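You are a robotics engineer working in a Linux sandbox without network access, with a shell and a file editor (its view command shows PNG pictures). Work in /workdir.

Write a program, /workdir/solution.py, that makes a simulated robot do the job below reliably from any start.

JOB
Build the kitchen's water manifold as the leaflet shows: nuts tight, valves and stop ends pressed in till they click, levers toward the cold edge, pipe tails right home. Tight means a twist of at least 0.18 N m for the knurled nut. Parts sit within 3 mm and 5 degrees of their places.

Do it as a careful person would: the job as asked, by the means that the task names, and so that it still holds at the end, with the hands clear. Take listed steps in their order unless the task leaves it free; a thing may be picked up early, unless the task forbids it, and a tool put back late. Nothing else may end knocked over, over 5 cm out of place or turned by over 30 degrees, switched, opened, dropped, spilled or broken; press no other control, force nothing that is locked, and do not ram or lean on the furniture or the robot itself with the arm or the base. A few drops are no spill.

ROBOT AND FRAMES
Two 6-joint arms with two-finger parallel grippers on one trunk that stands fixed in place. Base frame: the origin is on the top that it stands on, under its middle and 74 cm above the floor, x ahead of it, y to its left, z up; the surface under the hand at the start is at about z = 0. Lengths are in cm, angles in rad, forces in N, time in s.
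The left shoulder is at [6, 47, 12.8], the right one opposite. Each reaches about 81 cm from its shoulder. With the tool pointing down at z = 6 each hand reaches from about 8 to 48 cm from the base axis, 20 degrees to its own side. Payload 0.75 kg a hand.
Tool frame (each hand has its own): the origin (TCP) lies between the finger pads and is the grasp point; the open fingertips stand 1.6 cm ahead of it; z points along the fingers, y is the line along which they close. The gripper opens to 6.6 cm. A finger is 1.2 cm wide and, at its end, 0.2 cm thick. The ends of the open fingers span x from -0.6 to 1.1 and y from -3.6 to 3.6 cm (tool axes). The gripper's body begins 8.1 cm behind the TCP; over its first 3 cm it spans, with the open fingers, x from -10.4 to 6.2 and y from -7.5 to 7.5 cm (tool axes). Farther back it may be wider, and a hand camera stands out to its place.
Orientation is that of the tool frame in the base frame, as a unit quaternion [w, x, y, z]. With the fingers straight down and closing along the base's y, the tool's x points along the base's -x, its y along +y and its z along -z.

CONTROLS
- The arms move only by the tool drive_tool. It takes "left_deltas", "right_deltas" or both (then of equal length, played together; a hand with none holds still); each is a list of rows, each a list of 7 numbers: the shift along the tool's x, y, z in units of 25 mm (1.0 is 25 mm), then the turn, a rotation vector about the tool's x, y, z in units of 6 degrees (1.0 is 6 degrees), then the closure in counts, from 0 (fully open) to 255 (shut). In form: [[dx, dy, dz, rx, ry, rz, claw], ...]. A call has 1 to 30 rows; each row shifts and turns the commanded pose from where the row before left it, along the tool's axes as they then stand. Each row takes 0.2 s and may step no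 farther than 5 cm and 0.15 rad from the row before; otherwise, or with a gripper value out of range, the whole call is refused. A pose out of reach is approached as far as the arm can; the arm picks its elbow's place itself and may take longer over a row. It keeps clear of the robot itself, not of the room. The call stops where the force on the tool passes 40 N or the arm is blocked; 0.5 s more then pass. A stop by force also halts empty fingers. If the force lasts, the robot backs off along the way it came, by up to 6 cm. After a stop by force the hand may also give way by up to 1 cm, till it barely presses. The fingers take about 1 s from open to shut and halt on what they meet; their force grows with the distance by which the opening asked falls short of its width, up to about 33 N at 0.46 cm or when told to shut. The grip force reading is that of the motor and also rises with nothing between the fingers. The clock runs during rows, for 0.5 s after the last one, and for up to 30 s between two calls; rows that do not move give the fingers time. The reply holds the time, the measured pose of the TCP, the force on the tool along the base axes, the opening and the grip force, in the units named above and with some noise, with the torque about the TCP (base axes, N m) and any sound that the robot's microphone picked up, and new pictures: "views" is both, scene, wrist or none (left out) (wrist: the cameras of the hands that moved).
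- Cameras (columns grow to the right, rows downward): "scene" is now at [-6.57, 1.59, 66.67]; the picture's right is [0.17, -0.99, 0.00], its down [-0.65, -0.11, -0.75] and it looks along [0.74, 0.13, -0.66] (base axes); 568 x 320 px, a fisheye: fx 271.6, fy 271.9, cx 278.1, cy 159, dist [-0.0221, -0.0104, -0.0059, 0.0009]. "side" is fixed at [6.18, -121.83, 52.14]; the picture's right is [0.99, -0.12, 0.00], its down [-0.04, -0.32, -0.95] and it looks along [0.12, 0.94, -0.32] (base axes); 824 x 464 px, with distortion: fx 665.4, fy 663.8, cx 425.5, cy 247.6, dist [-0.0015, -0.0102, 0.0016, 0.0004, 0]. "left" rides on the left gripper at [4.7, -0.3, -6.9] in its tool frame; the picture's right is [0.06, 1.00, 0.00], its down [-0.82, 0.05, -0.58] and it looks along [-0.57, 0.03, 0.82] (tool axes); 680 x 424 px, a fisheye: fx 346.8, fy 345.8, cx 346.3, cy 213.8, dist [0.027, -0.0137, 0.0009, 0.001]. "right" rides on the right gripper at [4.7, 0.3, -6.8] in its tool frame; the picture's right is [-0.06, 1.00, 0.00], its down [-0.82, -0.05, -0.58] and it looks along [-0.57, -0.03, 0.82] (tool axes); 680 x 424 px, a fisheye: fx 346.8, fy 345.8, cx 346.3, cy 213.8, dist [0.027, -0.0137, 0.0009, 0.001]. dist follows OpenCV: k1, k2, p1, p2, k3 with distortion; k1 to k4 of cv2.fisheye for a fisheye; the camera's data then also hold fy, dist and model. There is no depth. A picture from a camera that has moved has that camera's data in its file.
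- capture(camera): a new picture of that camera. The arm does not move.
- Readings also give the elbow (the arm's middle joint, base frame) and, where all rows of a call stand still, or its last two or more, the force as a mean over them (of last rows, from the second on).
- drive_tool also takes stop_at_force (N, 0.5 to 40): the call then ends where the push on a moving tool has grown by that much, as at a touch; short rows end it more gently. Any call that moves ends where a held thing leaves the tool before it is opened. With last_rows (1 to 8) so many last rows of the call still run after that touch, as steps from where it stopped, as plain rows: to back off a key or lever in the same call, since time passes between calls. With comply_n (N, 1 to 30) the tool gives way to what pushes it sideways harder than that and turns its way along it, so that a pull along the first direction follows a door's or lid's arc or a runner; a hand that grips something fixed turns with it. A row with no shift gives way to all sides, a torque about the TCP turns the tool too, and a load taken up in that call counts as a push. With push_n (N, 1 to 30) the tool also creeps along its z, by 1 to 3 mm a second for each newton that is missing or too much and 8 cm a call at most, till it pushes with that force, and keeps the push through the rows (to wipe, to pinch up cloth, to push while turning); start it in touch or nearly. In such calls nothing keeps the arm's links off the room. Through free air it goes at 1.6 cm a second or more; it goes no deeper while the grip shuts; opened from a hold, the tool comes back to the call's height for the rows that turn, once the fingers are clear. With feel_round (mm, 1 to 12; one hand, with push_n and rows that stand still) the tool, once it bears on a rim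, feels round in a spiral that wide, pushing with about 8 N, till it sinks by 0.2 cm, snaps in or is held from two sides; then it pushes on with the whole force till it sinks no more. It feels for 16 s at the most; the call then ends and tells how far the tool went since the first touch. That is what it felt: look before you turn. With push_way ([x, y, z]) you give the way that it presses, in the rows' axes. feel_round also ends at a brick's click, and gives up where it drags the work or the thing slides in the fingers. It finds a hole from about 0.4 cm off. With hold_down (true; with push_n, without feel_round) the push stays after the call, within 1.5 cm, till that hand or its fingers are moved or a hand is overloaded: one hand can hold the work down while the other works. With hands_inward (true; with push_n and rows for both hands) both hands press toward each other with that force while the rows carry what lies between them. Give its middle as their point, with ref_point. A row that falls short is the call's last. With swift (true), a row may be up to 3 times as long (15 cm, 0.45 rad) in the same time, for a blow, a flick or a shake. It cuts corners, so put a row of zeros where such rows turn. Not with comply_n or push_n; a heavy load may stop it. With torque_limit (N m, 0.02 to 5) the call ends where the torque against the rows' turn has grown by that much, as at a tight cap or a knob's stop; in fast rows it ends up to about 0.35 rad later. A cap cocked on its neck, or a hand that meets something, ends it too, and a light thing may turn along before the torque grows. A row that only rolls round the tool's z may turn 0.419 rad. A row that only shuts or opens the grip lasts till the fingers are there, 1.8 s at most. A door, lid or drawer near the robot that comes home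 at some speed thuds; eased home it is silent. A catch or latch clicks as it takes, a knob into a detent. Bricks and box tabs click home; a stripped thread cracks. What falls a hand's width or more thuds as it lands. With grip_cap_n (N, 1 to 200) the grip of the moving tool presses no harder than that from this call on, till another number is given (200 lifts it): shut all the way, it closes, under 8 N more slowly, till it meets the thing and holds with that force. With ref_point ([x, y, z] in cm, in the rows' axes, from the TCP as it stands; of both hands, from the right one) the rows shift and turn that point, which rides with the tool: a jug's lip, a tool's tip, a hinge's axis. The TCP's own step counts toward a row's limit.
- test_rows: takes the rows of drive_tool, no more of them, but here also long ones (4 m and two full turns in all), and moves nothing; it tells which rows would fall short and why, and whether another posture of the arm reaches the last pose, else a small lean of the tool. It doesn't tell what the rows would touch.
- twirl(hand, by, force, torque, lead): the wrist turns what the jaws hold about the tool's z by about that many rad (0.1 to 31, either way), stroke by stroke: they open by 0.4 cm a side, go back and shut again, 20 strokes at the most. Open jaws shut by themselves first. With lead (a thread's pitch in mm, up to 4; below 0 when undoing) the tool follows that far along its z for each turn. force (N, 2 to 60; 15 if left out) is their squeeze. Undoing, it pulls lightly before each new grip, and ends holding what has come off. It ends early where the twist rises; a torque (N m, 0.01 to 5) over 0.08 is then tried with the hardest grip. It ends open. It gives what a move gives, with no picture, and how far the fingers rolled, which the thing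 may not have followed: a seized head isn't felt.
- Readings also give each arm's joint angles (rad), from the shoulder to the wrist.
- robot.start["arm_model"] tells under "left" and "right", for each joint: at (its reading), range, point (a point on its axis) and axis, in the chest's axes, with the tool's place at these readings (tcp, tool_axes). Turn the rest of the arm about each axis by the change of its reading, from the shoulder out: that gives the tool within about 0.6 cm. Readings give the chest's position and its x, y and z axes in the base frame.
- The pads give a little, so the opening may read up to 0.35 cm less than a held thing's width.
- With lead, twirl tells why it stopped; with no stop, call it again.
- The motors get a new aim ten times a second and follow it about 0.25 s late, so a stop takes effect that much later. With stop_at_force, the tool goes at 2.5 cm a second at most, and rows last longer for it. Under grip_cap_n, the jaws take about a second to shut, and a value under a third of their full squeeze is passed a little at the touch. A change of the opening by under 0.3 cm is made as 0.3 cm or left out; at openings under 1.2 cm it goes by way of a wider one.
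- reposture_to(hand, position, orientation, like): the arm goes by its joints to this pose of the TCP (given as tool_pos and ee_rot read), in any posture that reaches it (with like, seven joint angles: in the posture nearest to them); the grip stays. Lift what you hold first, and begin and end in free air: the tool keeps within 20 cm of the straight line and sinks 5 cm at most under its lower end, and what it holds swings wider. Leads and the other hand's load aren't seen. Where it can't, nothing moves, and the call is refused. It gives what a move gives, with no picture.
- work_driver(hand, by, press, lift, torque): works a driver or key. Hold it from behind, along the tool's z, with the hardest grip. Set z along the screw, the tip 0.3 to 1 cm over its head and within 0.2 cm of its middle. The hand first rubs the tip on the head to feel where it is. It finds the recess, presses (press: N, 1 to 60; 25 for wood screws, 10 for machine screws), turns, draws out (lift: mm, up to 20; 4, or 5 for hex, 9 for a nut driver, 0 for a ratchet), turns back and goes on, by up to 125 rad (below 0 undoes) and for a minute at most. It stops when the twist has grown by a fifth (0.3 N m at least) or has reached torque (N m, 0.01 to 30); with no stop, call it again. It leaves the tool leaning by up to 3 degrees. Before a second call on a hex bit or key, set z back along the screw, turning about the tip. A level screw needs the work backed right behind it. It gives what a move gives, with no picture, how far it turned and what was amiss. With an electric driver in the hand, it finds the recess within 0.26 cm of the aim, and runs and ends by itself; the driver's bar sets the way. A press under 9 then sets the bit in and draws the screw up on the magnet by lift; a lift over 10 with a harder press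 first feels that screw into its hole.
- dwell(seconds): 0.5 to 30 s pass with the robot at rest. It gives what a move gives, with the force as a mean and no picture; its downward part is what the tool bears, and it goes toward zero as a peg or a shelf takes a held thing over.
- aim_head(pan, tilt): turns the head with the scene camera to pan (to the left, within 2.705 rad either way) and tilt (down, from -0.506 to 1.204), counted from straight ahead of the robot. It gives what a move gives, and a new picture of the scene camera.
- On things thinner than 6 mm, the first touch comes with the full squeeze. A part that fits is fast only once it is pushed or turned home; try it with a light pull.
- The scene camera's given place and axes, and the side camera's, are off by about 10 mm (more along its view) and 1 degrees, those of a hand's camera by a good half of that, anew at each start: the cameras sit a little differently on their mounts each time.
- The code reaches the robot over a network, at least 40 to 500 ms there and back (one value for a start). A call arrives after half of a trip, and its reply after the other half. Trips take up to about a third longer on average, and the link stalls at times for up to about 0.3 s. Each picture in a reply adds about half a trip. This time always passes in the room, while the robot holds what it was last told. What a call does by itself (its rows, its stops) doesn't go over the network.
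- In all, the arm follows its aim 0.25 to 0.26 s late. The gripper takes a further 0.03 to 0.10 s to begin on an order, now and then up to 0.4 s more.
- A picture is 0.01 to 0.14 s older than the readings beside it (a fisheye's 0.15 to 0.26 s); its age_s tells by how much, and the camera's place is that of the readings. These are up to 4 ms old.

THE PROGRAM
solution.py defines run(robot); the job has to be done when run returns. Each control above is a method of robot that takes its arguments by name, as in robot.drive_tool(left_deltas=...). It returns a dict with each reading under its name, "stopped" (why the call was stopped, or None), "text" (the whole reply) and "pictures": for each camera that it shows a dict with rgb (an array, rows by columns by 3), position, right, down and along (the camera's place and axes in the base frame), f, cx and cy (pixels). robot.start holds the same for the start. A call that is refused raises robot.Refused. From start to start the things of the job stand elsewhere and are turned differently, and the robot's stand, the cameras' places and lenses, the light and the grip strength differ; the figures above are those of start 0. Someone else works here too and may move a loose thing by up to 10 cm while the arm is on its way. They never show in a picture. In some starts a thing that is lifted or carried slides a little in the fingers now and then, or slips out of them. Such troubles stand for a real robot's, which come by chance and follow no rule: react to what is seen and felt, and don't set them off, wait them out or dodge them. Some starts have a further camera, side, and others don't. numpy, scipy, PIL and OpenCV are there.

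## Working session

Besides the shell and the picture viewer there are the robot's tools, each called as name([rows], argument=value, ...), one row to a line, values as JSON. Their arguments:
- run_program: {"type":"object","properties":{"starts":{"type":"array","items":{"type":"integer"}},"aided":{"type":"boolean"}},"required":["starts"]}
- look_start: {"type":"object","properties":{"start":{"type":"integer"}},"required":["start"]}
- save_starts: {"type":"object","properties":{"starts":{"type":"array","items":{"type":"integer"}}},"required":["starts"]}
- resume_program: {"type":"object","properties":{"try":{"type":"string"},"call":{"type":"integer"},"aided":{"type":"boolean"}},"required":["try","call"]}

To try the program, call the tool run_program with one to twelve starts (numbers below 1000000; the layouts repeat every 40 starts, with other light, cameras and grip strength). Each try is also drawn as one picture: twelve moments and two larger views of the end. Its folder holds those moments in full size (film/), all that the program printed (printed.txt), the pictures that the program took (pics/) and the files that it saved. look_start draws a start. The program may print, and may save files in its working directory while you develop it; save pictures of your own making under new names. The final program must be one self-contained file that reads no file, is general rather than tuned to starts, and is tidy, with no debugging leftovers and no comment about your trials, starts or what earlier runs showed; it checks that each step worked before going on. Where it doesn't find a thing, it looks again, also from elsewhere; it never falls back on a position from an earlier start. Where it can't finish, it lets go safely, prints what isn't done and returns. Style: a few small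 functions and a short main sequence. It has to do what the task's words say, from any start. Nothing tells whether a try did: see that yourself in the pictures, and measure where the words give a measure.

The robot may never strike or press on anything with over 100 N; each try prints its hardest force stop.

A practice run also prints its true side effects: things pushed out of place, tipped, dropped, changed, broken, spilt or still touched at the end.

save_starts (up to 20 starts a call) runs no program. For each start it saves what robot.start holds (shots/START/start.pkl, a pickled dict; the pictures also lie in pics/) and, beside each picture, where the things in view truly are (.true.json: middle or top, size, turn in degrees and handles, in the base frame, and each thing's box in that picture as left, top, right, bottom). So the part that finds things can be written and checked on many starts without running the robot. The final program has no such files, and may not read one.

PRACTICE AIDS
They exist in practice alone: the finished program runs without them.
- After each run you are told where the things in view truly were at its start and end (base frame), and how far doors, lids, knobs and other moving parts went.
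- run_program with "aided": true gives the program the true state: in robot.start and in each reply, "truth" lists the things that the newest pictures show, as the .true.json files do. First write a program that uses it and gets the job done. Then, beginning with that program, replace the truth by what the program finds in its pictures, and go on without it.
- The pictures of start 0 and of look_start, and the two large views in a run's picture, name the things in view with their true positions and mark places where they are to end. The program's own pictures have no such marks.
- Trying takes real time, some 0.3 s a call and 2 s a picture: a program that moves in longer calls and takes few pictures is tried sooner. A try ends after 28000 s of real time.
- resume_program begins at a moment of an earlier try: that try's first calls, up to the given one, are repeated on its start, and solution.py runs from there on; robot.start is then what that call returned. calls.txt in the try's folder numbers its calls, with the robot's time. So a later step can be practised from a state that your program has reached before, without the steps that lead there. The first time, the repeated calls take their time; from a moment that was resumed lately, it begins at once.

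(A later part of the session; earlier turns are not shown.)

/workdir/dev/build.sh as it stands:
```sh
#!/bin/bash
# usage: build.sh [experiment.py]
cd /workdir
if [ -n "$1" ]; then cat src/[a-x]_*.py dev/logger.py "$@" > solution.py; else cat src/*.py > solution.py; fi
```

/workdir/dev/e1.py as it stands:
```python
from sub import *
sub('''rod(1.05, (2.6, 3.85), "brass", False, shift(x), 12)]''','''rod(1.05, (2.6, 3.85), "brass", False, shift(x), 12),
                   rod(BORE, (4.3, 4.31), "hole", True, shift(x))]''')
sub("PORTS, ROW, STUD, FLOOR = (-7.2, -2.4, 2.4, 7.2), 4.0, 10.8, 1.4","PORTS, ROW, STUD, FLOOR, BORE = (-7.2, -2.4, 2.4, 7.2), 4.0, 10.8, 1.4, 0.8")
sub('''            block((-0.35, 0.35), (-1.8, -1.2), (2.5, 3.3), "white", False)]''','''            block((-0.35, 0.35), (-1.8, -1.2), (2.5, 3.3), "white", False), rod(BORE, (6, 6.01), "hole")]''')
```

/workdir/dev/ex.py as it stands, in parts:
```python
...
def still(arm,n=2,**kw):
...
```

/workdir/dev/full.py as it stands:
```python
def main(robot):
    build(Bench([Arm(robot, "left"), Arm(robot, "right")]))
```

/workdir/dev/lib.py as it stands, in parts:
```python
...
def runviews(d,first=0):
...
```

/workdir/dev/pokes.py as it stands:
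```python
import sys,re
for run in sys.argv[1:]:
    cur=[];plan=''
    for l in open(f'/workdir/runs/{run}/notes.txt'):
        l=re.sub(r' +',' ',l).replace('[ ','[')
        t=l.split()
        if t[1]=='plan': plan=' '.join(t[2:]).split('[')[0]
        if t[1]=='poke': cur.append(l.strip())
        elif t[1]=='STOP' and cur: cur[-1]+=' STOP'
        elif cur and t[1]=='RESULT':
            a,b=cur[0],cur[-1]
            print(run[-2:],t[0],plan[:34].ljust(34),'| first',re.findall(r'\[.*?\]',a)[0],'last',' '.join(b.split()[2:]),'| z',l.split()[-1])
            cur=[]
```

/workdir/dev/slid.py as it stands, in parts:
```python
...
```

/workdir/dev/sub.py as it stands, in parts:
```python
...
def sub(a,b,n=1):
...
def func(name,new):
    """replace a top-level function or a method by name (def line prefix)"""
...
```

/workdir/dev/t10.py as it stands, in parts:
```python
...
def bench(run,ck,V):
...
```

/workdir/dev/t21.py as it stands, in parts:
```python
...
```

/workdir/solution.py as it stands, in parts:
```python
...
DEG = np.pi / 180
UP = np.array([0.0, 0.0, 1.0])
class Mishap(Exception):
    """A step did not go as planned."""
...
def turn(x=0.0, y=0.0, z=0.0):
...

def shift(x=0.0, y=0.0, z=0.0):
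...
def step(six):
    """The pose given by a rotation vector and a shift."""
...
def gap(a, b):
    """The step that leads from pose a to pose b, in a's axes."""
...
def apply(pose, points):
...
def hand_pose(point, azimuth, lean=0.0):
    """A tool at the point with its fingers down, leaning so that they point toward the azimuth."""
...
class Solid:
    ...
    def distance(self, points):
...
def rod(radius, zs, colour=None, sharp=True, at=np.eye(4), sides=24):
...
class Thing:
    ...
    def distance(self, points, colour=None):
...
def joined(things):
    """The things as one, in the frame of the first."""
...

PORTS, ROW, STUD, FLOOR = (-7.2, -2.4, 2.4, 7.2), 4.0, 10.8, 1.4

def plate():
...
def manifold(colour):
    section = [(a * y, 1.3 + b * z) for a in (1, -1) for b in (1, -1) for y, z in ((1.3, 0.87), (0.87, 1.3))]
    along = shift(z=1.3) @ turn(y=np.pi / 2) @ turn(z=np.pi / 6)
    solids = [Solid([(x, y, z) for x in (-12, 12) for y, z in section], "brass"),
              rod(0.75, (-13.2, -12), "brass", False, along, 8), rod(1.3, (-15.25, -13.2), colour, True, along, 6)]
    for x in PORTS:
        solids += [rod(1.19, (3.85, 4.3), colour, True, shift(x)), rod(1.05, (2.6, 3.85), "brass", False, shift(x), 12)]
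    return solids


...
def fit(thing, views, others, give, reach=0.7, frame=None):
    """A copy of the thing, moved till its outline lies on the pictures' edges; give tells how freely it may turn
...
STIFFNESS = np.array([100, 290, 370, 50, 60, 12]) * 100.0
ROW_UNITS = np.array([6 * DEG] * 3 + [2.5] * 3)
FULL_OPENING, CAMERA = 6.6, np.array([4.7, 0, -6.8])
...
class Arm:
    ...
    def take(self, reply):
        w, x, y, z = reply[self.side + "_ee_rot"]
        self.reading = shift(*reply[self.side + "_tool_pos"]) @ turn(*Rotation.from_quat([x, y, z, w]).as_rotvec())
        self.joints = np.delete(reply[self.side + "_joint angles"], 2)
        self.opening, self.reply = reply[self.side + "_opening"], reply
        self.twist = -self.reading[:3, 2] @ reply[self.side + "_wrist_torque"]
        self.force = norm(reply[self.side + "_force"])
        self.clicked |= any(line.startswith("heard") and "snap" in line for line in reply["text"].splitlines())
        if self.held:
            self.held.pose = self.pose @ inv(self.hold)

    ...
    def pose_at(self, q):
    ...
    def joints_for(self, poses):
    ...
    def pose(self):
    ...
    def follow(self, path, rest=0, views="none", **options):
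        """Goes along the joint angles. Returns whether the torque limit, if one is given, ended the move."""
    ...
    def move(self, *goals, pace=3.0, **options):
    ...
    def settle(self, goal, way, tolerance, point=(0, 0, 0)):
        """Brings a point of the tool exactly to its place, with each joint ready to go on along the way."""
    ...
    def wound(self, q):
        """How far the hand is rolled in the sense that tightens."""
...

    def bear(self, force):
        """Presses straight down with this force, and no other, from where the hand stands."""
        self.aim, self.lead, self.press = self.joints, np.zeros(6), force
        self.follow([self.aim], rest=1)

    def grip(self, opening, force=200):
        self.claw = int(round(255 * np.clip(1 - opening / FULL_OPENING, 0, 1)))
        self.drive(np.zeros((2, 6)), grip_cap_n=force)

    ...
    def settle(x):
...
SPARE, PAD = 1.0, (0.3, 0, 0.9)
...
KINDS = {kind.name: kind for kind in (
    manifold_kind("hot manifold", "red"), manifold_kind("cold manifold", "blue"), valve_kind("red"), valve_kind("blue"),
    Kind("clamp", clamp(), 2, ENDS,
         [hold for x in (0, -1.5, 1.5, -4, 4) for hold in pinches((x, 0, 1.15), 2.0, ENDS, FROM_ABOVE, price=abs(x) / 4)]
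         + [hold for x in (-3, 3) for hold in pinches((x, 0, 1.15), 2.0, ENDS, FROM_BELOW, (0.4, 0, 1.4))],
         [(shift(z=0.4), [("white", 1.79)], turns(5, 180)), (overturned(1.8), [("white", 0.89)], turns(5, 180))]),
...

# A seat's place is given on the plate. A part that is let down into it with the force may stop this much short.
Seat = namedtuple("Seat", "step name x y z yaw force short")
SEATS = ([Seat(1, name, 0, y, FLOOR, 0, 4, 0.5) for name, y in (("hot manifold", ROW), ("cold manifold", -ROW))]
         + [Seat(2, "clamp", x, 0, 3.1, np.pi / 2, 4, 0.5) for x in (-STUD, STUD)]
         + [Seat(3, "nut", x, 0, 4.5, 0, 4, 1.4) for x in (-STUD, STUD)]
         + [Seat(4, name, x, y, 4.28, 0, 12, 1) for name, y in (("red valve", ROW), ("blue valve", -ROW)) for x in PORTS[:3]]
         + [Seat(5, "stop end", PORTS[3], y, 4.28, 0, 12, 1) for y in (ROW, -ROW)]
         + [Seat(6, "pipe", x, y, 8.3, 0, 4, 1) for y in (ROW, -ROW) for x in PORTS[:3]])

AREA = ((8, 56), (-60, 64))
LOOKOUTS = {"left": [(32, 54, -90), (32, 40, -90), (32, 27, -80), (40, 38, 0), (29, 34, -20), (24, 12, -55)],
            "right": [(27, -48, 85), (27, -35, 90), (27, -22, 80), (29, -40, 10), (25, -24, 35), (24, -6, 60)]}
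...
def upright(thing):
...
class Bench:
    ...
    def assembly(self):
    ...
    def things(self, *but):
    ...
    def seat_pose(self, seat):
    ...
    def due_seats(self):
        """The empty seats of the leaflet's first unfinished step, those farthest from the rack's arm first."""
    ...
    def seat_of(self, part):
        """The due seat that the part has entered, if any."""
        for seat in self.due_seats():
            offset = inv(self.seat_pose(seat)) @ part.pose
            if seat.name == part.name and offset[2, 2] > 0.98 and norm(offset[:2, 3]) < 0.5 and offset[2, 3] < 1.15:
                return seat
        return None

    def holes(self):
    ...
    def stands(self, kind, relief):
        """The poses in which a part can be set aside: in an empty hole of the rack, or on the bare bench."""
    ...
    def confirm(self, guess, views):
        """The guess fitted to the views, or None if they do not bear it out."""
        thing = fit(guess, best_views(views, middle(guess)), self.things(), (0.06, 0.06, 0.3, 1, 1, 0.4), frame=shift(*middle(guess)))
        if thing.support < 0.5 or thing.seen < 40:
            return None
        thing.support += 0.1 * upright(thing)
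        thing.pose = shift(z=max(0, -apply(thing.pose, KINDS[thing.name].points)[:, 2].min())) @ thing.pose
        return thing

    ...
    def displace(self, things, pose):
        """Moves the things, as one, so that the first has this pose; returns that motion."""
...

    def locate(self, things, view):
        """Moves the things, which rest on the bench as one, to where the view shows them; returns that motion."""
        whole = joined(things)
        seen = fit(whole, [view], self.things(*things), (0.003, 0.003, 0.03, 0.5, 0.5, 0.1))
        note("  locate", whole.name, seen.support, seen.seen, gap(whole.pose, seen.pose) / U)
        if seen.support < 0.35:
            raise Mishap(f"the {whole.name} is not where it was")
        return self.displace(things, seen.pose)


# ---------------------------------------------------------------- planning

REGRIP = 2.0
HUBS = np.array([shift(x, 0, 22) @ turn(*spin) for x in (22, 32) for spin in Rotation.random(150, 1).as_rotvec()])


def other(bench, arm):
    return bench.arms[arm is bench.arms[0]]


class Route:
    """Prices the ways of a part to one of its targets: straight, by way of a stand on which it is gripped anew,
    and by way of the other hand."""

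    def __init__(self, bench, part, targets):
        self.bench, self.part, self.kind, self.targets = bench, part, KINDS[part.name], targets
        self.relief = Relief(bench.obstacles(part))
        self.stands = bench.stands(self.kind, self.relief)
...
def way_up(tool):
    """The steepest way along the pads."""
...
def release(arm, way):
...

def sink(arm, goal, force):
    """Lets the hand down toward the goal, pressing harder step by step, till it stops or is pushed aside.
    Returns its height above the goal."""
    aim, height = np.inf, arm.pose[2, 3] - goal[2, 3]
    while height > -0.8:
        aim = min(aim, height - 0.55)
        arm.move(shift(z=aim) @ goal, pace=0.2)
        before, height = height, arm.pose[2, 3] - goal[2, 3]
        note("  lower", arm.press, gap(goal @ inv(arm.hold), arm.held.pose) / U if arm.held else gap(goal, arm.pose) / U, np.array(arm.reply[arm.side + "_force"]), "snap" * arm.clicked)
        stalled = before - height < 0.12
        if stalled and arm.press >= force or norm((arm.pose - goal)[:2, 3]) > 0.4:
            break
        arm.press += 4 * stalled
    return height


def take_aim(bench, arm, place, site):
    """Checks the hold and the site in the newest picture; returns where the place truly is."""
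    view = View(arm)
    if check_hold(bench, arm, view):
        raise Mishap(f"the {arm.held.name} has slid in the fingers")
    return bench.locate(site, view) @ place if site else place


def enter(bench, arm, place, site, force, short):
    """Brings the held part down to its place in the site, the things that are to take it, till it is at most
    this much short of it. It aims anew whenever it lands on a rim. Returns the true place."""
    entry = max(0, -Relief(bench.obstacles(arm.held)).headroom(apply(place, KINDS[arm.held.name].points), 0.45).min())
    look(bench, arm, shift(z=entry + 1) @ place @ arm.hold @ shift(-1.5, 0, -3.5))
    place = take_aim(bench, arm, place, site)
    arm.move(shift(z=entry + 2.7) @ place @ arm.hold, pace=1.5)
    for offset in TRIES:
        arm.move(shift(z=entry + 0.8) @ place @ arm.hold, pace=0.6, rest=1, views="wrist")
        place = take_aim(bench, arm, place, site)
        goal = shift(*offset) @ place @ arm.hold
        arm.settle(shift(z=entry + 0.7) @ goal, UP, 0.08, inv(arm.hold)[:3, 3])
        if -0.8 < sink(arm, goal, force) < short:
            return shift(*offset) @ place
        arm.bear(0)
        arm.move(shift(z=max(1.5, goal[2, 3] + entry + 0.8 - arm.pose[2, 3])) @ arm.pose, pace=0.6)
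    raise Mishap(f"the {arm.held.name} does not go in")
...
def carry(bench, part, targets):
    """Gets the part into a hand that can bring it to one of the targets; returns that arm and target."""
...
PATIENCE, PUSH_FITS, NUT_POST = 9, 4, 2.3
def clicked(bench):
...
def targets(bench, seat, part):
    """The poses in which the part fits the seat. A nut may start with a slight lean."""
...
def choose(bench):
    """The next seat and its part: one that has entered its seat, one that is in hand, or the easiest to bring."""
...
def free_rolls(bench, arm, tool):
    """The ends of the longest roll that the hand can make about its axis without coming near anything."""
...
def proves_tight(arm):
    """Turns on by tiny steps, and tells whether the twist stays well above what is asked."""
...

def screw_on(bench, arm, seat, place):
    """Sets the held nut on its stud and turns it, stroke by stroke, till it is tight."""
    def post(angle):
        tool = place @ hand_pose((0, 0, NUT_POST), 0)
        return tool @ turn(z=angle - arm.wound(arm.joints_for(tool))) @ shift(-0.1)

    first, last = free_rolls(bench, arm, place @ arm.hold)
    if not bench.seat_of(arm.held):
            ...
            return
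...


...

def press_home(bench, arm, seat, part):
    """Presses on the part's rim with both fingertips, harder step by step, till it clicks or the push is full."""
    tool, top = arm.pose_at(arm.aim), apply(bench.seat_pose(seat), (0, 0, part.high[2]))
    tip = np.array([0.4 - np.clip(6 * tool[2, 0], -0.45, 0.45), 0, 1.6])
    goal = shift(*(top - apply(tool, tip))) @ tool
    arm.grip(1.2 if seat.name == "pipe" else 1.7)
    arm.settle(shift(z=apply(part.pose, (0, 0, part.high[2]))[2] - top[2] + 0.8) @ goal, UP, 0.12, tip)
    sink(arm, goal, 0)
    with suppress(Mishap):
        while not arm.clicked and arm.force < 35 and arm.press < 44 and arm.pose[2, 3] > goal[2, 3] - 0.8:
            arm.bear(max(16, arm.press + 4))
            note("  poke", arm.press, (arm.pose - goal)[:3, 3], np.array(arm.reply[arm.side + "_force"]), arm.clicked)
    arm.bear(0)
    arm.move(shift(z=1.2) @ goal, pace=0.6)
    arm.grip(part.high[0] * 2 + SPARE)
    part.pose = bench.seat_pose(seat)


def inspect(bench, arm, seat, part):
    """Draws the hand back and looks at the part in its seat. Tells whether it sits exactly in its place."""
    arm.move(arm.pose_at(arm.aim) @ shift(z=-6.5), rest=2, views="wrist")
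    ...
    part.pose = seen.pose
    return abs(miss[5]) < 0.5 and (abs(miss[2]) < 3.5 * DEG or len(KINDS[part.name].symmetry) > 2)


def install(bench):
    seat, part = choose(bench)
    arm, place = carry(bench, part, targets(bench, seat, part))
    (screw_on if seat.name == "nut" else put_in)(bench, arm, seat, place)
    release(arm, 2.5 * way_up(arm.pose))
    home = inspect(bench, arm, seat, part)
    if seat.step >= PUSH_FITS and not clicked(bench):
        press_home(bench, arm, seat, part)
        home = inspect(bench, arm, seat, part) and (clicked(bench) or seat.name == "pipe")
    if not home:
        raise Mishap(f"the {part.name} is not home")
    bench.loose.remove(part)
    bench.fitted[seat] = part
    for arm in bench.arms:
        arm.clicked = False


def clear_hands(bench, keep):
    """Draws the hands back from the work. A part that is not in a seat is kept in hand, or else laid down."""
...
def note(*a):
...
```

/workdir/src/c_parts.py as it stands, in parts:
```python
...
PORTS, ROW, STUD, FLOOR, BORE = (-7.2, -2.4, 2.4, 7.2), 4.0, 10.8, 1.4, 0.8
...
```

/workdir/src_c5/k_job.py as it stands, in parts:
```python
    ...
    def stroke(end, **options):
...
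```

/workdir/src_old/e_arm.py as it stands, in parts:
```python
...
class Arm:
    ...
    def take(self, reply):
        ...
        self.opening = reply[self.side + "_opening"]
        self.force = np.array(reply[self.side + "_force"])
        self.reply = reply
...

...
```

View /workdir/out/a.png

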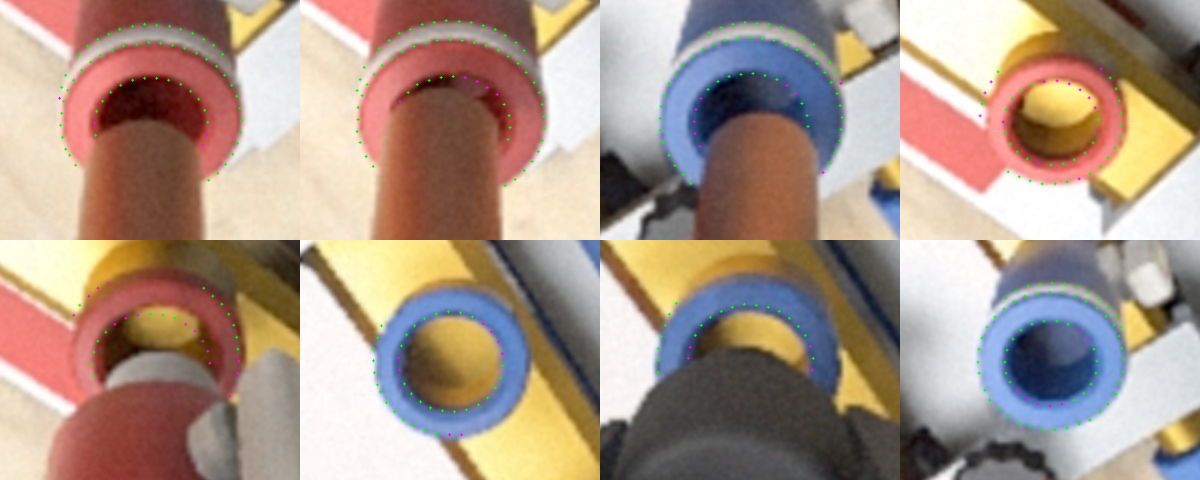

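```bash
cd /workdir/dev; cat > e2.py <<'E'
from sub import *
sub('''rod(1.05, (2.6, 3.85), "brass", False, shift(x), 12),
                   rod(BORE, (4.3, 4.31), "hole", True, shift(x))]''','''rod(1.05, (2.6, 3.85), "brass", False, shift(x), 12)]''')
sub("PORTS, ROW, STUD, FLOOR, BORE = (-7.2, -2.4, 2.4, 7.2), 4.0, 10.8, 1.4, 0.8","PORTS, ROW, STUD, FLOOR = (-7.2, -2.4, 2.4, 7.2), 4.0, 10.8, 1.4")
sub('rod(BORE, (6, 6.01), "hole")','rod(0.79, (6, 6.01), "hole")')
sub('self.force = norm(reply[self.side + "_force"])','self.force = np.array(reply[self.side + "_force"])')
func('wind','''
    def wind(self, angle, about=(0, 0, 0), **options):
        """Rolls the hand to this angle, keeping a point of the tool where it is."""
        end, centre = np.r_[self.aim[:5], -self.sign * angle], apply(self.pose_at(self.aim), about)
        poses = map(self.pose_at, np.linspace(self.aim, end, 2 + int(norm(end - self.aim) / 0.13))[1:])
        return self.follow([self.joints_for(shift(*centre - apply(pose, about)) @ pose) for pose in poses], **options)
''')
func('bear','''
    def bear(self, force):
        """Presses straight down with this force, and no other, from where the hand stands.
        Only the shoulder is led past its friction, so the other joints hold still."""
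        self.aim = np.where(SHOULDER, self.joints, self.aim) if self.press and force else self.joints
        self.lead, self.press = np.sign(force) * SHOULDER, force
        self.follow([self.aim], rest=1)
''')
sub("ROW_UNITS = np.array","SHOULDER = np.array([0, 1, 0, 0, 0, 0])\nROW_UNITS = np.array")
func('locate','''
    def locate(self, things, view):
        """Moves the things, which rest on the bench as one, to where the view shows them, as far as it shows that
        surely; returns the motion."""
        whole = joined(things)
        seen = fit(whole, [view], self.things(*things), (0.003, 0.003, 0.03, 0.5, 0.5, 0.1))
        sure = np.linalg.solve(seen.certainty + np.diag([1, 1, 1, 600, 600, 1]), seen.certainty @ gap(whole.pose, seen.pose))
        note("  locate", whole.name, seen.support, seen.seen, gap(whole.pose, seen.pose) / U, sure[3:5])
        if seen.support < 0.35:
            raise Mishap(f"the {whole.name} is not where it was")
        return self.displace(things, whole.pose @ step(sure))

    def centred(self, place, site, view):
        """The place, moved into line with the bore that is to take the part, if the view shows one there."""
        bores = [(apply(thing.pose, solid.middle), thing, solid) for thing in site for solid in thing.solids
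                 if solid.colour == "hole" and solid.radius > 0.7]
        for centre, host, bore in bores:
            aside = (place[:3, 3] - centre) * (1, 1, 0)
            if norm(aside) < 0.8:
                mouth = Thing("mouth", [solid for solid in host.solids if solid.distance(bore.middle) < 0.25],
                              shift(*aside) @ host.pose)
                seen = fit(mouth, [view], self.things(host), (0.002, 0.002, 0.002, 0.2, 0.2, 0.02), 0.4, shift(*centre))
                note("  mouth", seen.support, seen.seen, (seen.pose - mouth.pose)[:3, 3])
                if seen.support > 0.6:
                    return shift(*apply(seen.pose, bore.middle) - centre - aside) @ place
        return place
''')
sub('''    return bench.locate(site, view) @ place if site else place''','''    return bench.centred(bench.locate(site, view) @ place, site, view) if site else place''')
sub('thing.support += 0.1 * upright(thing)','thing.support += 0.1 * (upright(thing) and thing.name != "clamp")')
sub('''# A seat's place is given on the plate. A part that is let down into it with the force may stop this much short.
Seat = namedtuple("Seat", "step name x y z yaw force short")
SEATS = ([Seat(1, name, 0, y, FLOOR, 0, 4, 0.5) for name, y in (("hot manifold", ROW), ("cold manifold", -ROW))]
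         + [Seat(2, "clamp", x, 0, 3.1, np.pi / 2, 4, 0.5) for x in (-STUD, STUD)]
         + [Seat(3, "nut", x, 0, 4.5, 0, 4, 1.4) for x in (-STUD, STUD)]
         + [Seat(4, name, x, y, 4.28, 0, 12, 1) for name, y in (("red valve", ROW), ("blue valve", -ROW)) for x in PORTS[:3]]
         + [Seat(5, "stop end", PORTS[3], y, 4.28, 0, 12, 1) for y in (ROW, -ROW)]
         + [Seat(6, "pipe", x, y, 8.3, 0, 4, 1) for y in (ROW, -ROW) for x in PORTS[:3]])
''','''# A seat's place is given on the plate. A part that is let down into it with the force may stop this much short.
# It is home when it looks no more than this much too high or, where no such height is given, when it has clicked.
Seat = namedtuple("Seat", "step name x y z yaw force short high")
SEATS = ([Seat(1, name, 0, y, FLOOR, 0, 8, 0.55, 0.3) for name, y in (("hot manifold", ROW), ("cold manifold", -ROW))]
         + [Seat(2, "clamp", x, 0, 3.1, np.pi / 2, 4, 0.5, 0.35) for x in (-STUD, STUD)]
         + [Seat(3, "nut", x, 0, 4.5, 0, 4, 1.4, 0.75) for x in (-STUD, STUD)]
         + [Seat(4, name, x, y, 4.28, 0, 12, 0.8, None)
            for name, y in (("red valve", ROW), ("blue valve", -ROW)) for x in PORTS[:3]]
         + [Seat(5, "stop end", PORTS[3], y, 4.28, 0, 12, 0.8, None) for y in (ROW, -ROW)]
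         + [Seat(6, "pipe", x, y, 8.3, 0, 4, 0.8, 0.3) for y in (ROW, -ROW) for x in PORTS[:3]])
''')
sub('''            if seat.name == part.name and offset[2, 2] > 0.98 and norm(offset[:2, 3]) < 0.5 and offset[2, 3] < 1.15:
''','''            near = norm(offset[:2, 3]) < 0.6 and offset[2, 3] < max(1.15, seat.short)
            if seat.name == part.name and offset[2, 2] > 0.98 and near:
''')
func('sink','''
def sink(arm, goal, force):
    """Lets the hand down toward the goal and, where it sticks, presses harder step by step up to the force.
    It gives up if it is pushed aside. Returns its height above the goal."""
    start, height = arm.pose, arm.pose[2, 3] - goal[2, 3]
    while height > -0.8:
        if arm.press:
            arm.bear(arm.press)
        else:
            arm.move(shift(z=height - 0.55) @ goal, pace=0.2)
        before, height = height, arm.pose[2, 3] - goal[2, 3]
        stuck = before - height < 0.1 or not arm.press and arm.force[2] > 12
        note("  lower", float(arm.press), gap(goal @ inv(arm.hold), arm.held.pose) / U if arm.held else gap(goal, arm.pose) / U, arm.force, "snap" * arm.clicked)
        if stuck and arm.press >= force or norm((arm.pose - start)[:2, 3]) > 0.45:
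            break
        if stuck and not arm.press:
            arm.aim = arm.joints
        arm.press = arm.press + 4 if stuck else arm.press * (arm.press > 4)
    return height


def shove(arm, goal, most):
    """Presses straight down, harder step by step up to this force, till there is a click."""
    for force in range(16, most + 1, 3):
        if arm.clicked or norm(arm.force) > 34 or arm.pose[2, 3] < goal[2, 3] - 0.7:
            break
        arm.bear(force)
        note("  poke", float(arm.press), (arm.pose - goal)[:3, 3], arm.force, arm.clicked, "held" * bool(arm.held))


def withstands_pull(arm):
    """Tells whether the held part stays down under a light pull."""
    arm.bear(0)
    limit = arm.pose[2, 3] + 0.4
    for _ in range(2):
        if arm.pose[2, 3] < limit:
            arm.bear(-8)
            note("  pull", arm.pose[2, 3] - limit + 0.4, arm.force)
    stays = arm.pose[2, 3] < limit
    arm.bear(0)
    return stays
''')
func('screw_on','''
def start_nut(bench, arm, seat, place, first, last):
    """Sets the held nut on its stud and turns it about its own axis till it has caught. Returns its true place."""
    for _ in range(3):
        place = place @ turn(z=arm.wound(arm.joints_for(place @ arm.hold)) - first)
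        place = enter(bench, arm, place, bench.assembly(), seat.force, seat.short)
        arm.move(shift(z=-0.3) @ arm.pose)
        arm.wind(last, inv(arm.hold)[:3, 3], torque_limit=0.15)
        if withstands_pull(arm):
            return place
        arm.move(shift(z=2) @ arm.pose, pace=1.0)
    raise Mishap("the nut does not catch the thread")


def screw_on(bench, arm, seat, place):
    """Turns the held nut down, stroke by stroke, till it is tight right from the start of a stroke."""
    def post():
        tool = place @ hand_pose((0, 0, NUT_POST), 0)
        return tool @ turn(z=arm.wound(arm.joints) - arm.wound(arm.joints_for(tool))) @ shift(-0.1)

    first, last = free_rolls(bench, arm, place @ arm.hold)
    if not (bench.seat_of(arm.held) and withstands_pull(arm)):
        place = start_nut(bench, arm, seat, place, first, last)
    for _ in range(int(80 / (last - first)) + 3):
        arm.bear(0)
        arm.grip(arm.width + SPARE)
        if norm((arm.pose - post())[:3, 3]) > 0.2:
            arm.settle(post(), UP, 0.12)
            arm.bear(0)
        arm.wind(first)
        note("  back", gap(post(), arm.pose) / U)
        arm.grip(0)
        arm.move(shift(z=-0.25) @ arm.pose)
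        stopped = arm.wind(last, torque_limit=0.12) or arm.twist > 0.17
        note("  stroke", gap(post(), arm.pose) / U, arm.twist, arm.opening, stopped, arm.wound(arm.joints) - first)
        if stopped and arm.wound(arm.joints) < first + 1.5 and proves_tight(arm):
            return
    raise Mishap("the nut does not get tight")
''')
func('put_in','''
def bed(bench, arm, seat, place):
    """Lowers a manifold into its cradles clear of their high end wall, and then sets it down against that wall."""
    if not bench.seat_of(arm.held):
        place = enter(bench, arm, place @ shift(-0.3), bench.assembly(), seat.force, seat.short) @ shift(0.3)
    goal = place @ shift(0.5) @ arm.hold
    arm.bear(0)
    arm.move(shift(z=0.9) @ arm.pose, shift(z=0.9) @ goal, pace=0.2)
    sink(arm, goal, seat.force)


def put_in(bench, arm, seat, place):
    """Lets the held part down into its seat, or sets it right if it has entered that already."""
    if bench.seat_of(arm.held):
        sink(arm, place @ arm.hold, seat.force)
    else:
        place = enter(bench, arm, place, bench.assembly(), seat.force, seat.short)
    if seat.step >= PUSH_FITS:
        shove(arm, place @ arm.hold, 25)
''')
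func('press_home','''
def press_home(bench, arm, seat, part):
    """Presses on the part's rim with both fingertips."""
    tool, top = arm.pose_at(arm.aim), apply(part.pose, (0, 0, part.high[2]))
    tip = np.array([0.4 - np.clip(6 * tool[2, 0], -0.45, 0.45), 0, 1.6])
    goal = shift(*(top - apply(tool, tip))) @ tool
    arm.grip(1.2 if seat.name == "pipe" else 1.7)
    arm.settle(shift(z=0.8) @ goal, UP, 0.1, tip)
    sink(arm, goal, 8)
    with suppress(Mishap):
        shove(arm, shift(z=-0.3) @ goal, 34)
    arm.bear(0)
    arm.move(shift(z=1.0) @ goal, pace=0.6)
    arm.grip(part.high[0] * 2 + SPARE)
    part.pose = bench.seat_pose(seat)
''')
sub('''    """Draws the hand back and looks at the part in its seat. Tells whether it sits exactly in its place."""''','''    """Draws the hand back and looks at the part in its seat. Tells whether it is home, and whether it points right."""''')
sub('''    return abs(miss[5]) < 0.5 and (abs(miss[2]) < 3.5 * DEG or len(KINDS[part.name].symmetry) > 2)''','''    home = miss[5] < seat.high if seat.high else clicked(bench)
    return home, abs(miss[2]) < 3 * DEG or len(KINDS[part.name].symmetry) > 2''')
func('install','''
def install(bench):
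    seat, part = choose(bench)
    arm, place = carry(bench, part, targets(bench, seat, part))
    {1: bed, 3: screw_on}.get(seat.step, put_in)(bench, arm, seat, place)
    release(arm, 2.5 * way_up(arm.pose))
    home, square = inspect(bench, arm, seat, part)
    for _ in range(2):
        if seat.step >= PUSH_FITS and not home:
            press_home(bench, arm, seat, part)
            home, square = inspect(bench, arm, seat, part)
    if not (home and square):
        raise Mishap(f"the {part.name} is not {'square' if home else 'home'}")
    bench.loose.remove(part)
    bench.fitted[seat] = part
    for arm in bench.arms:
        arm.clicked = False
''')
E
python3 e2.py; cd ..; dev/build.sh dev/full.py; python3 -c "import solution"; python3 -m pyflakes solution.py 2>&1 | head
cd dev; cat > t23.py <<'E'
from t10 import *
V,cal,log=runviews('026_start17',0); B=bench('026_start17',60,V)
for v in [v for v in V if v.call in (72,74)]: B.locate([B.plate],v)
V,cal,log=runviews('026_start29',0); B=bench('026_start29',1337,V); v=[v for v in V if v.call==1349][0]; B.loose=[]
B.locate(B.assembly(),v); s=B.due_seats()[0]; print(s); p=B.seat_pose(s); print((B.centred(p,B.assembly(),v)-p)[:3,3])
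B=bench('026_start29',1401,V); v=[v for v in V if v.call==1409][0]; B.loose=[t for t in B.loose if t.pose[2,3]<3]
B.locate([B.rack],v); h=B.holes(); p=shift(*h[norm(h-(38.4,-43.05,0),axis=1).argmin()]); print((B.centred(p,[B.rack],v)-p)[:3,3])
a=v.arm; a.aim=a.joints; a.follow=lambda path,**k:print(np.array(path)[[0,-1]],len(path)); a.wind(2.8); a.wind(2.8,(.3,0,2))
E
python3 t23.py
```

```text
python3.13: No module named pyflakes
  locate plate 0.5971014492753624 340 [ 0.08 -0.05 -0.13 -0.01  0.02 -0.02] [-0.    0.02]
  locate plate 0.6348314606741573 351 [-0.02 -0.04  0.17 -0.57 -0.02 -0.01] [-0.   -0.01]
  locate plate 0.5798525798525799 402 [ 0.05  0.31  0.51  0.06 -0.01  0.07] [0.04 0.01]
Seat(step=6, name='pipe', x=-7.2, y=4.0, z=8.3, yaw=0, force=4, short=0.8, high=0.3)
  mouth 0.6813186813186813 86 [-0.09  0.15 -0.  ]
[-0.09  0.15 -0.  ]
  locate rack 0.6268656716417911 62 [ 0.01  0.    0.19 -0.03 -0.06  0.01] [-0.   -0.04]
  mouth 0.45714285714285713 30 [ 0.35 -0.02  0.  ]
[0. 0. 0.]
[[ 1.07  0.51  0.76 -0.04  1.87  0.19]
 [ 1.07  0.51  0.76 -0.04  1.87  2.8 ]] 22
[[ 1.07  0.51  0.76 -0.04  1.87  0.18]
 [ 1.07  0.48  0.82 -0.04  1.85  2.8 ]] 22
```

```bash
cd /workdir/dev; cat > e3.py <<'E'
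from sub import *
sub('''    tool, top = arm.pose_at(arm.aim), apply(part.pose, (0, 0, part.high[2]))
    tip = np.array([0.4 - np.clip(6 * tool[2, 0], -0.45, 0.45), 0, 1.6])
    goal = shift(*(top - apply(tool, tip))) @ tool
    arm.grip(1.2 if seat.name == "pipe" else 1.7)
    arm.settle(shift(z=0.8) @ goal, UP, 0.1, tip)
''','''    tool, top = arm.pose_at(arm.aim), apply(part.pose, (0, 0, part.high[2]))
    tip, proud = np.array([0.4 - np.clip(6 * tool[2, 0], -0.45, 0.45), 0, 1.6]), part.pose[2, 3] - seat.z
    goal = shift(*top - proud * UP - apply(tool, tip)) @ tool
    arm.grip(1.2 if seat.name == "pipe" else 1.7)
    arm.settle(shift(z=proud + 0.8) @ goal, UP, 0.1, tip)
''')
sub('shove(arm, shift(z=-0.3) @ goal, 34)','shove(arm, goal, 34)')
sub('''    arm.move(shift(z=1.0) @ goal, pace=0.6)''','''    arm.move(shift(z=proud + 0.8) @ goal, pace=0.6)''')
E
python3 e3.py; cd ..; dev/build.sh dev/full.py; python3 -c "import solution"
```

```text
(no output)
```

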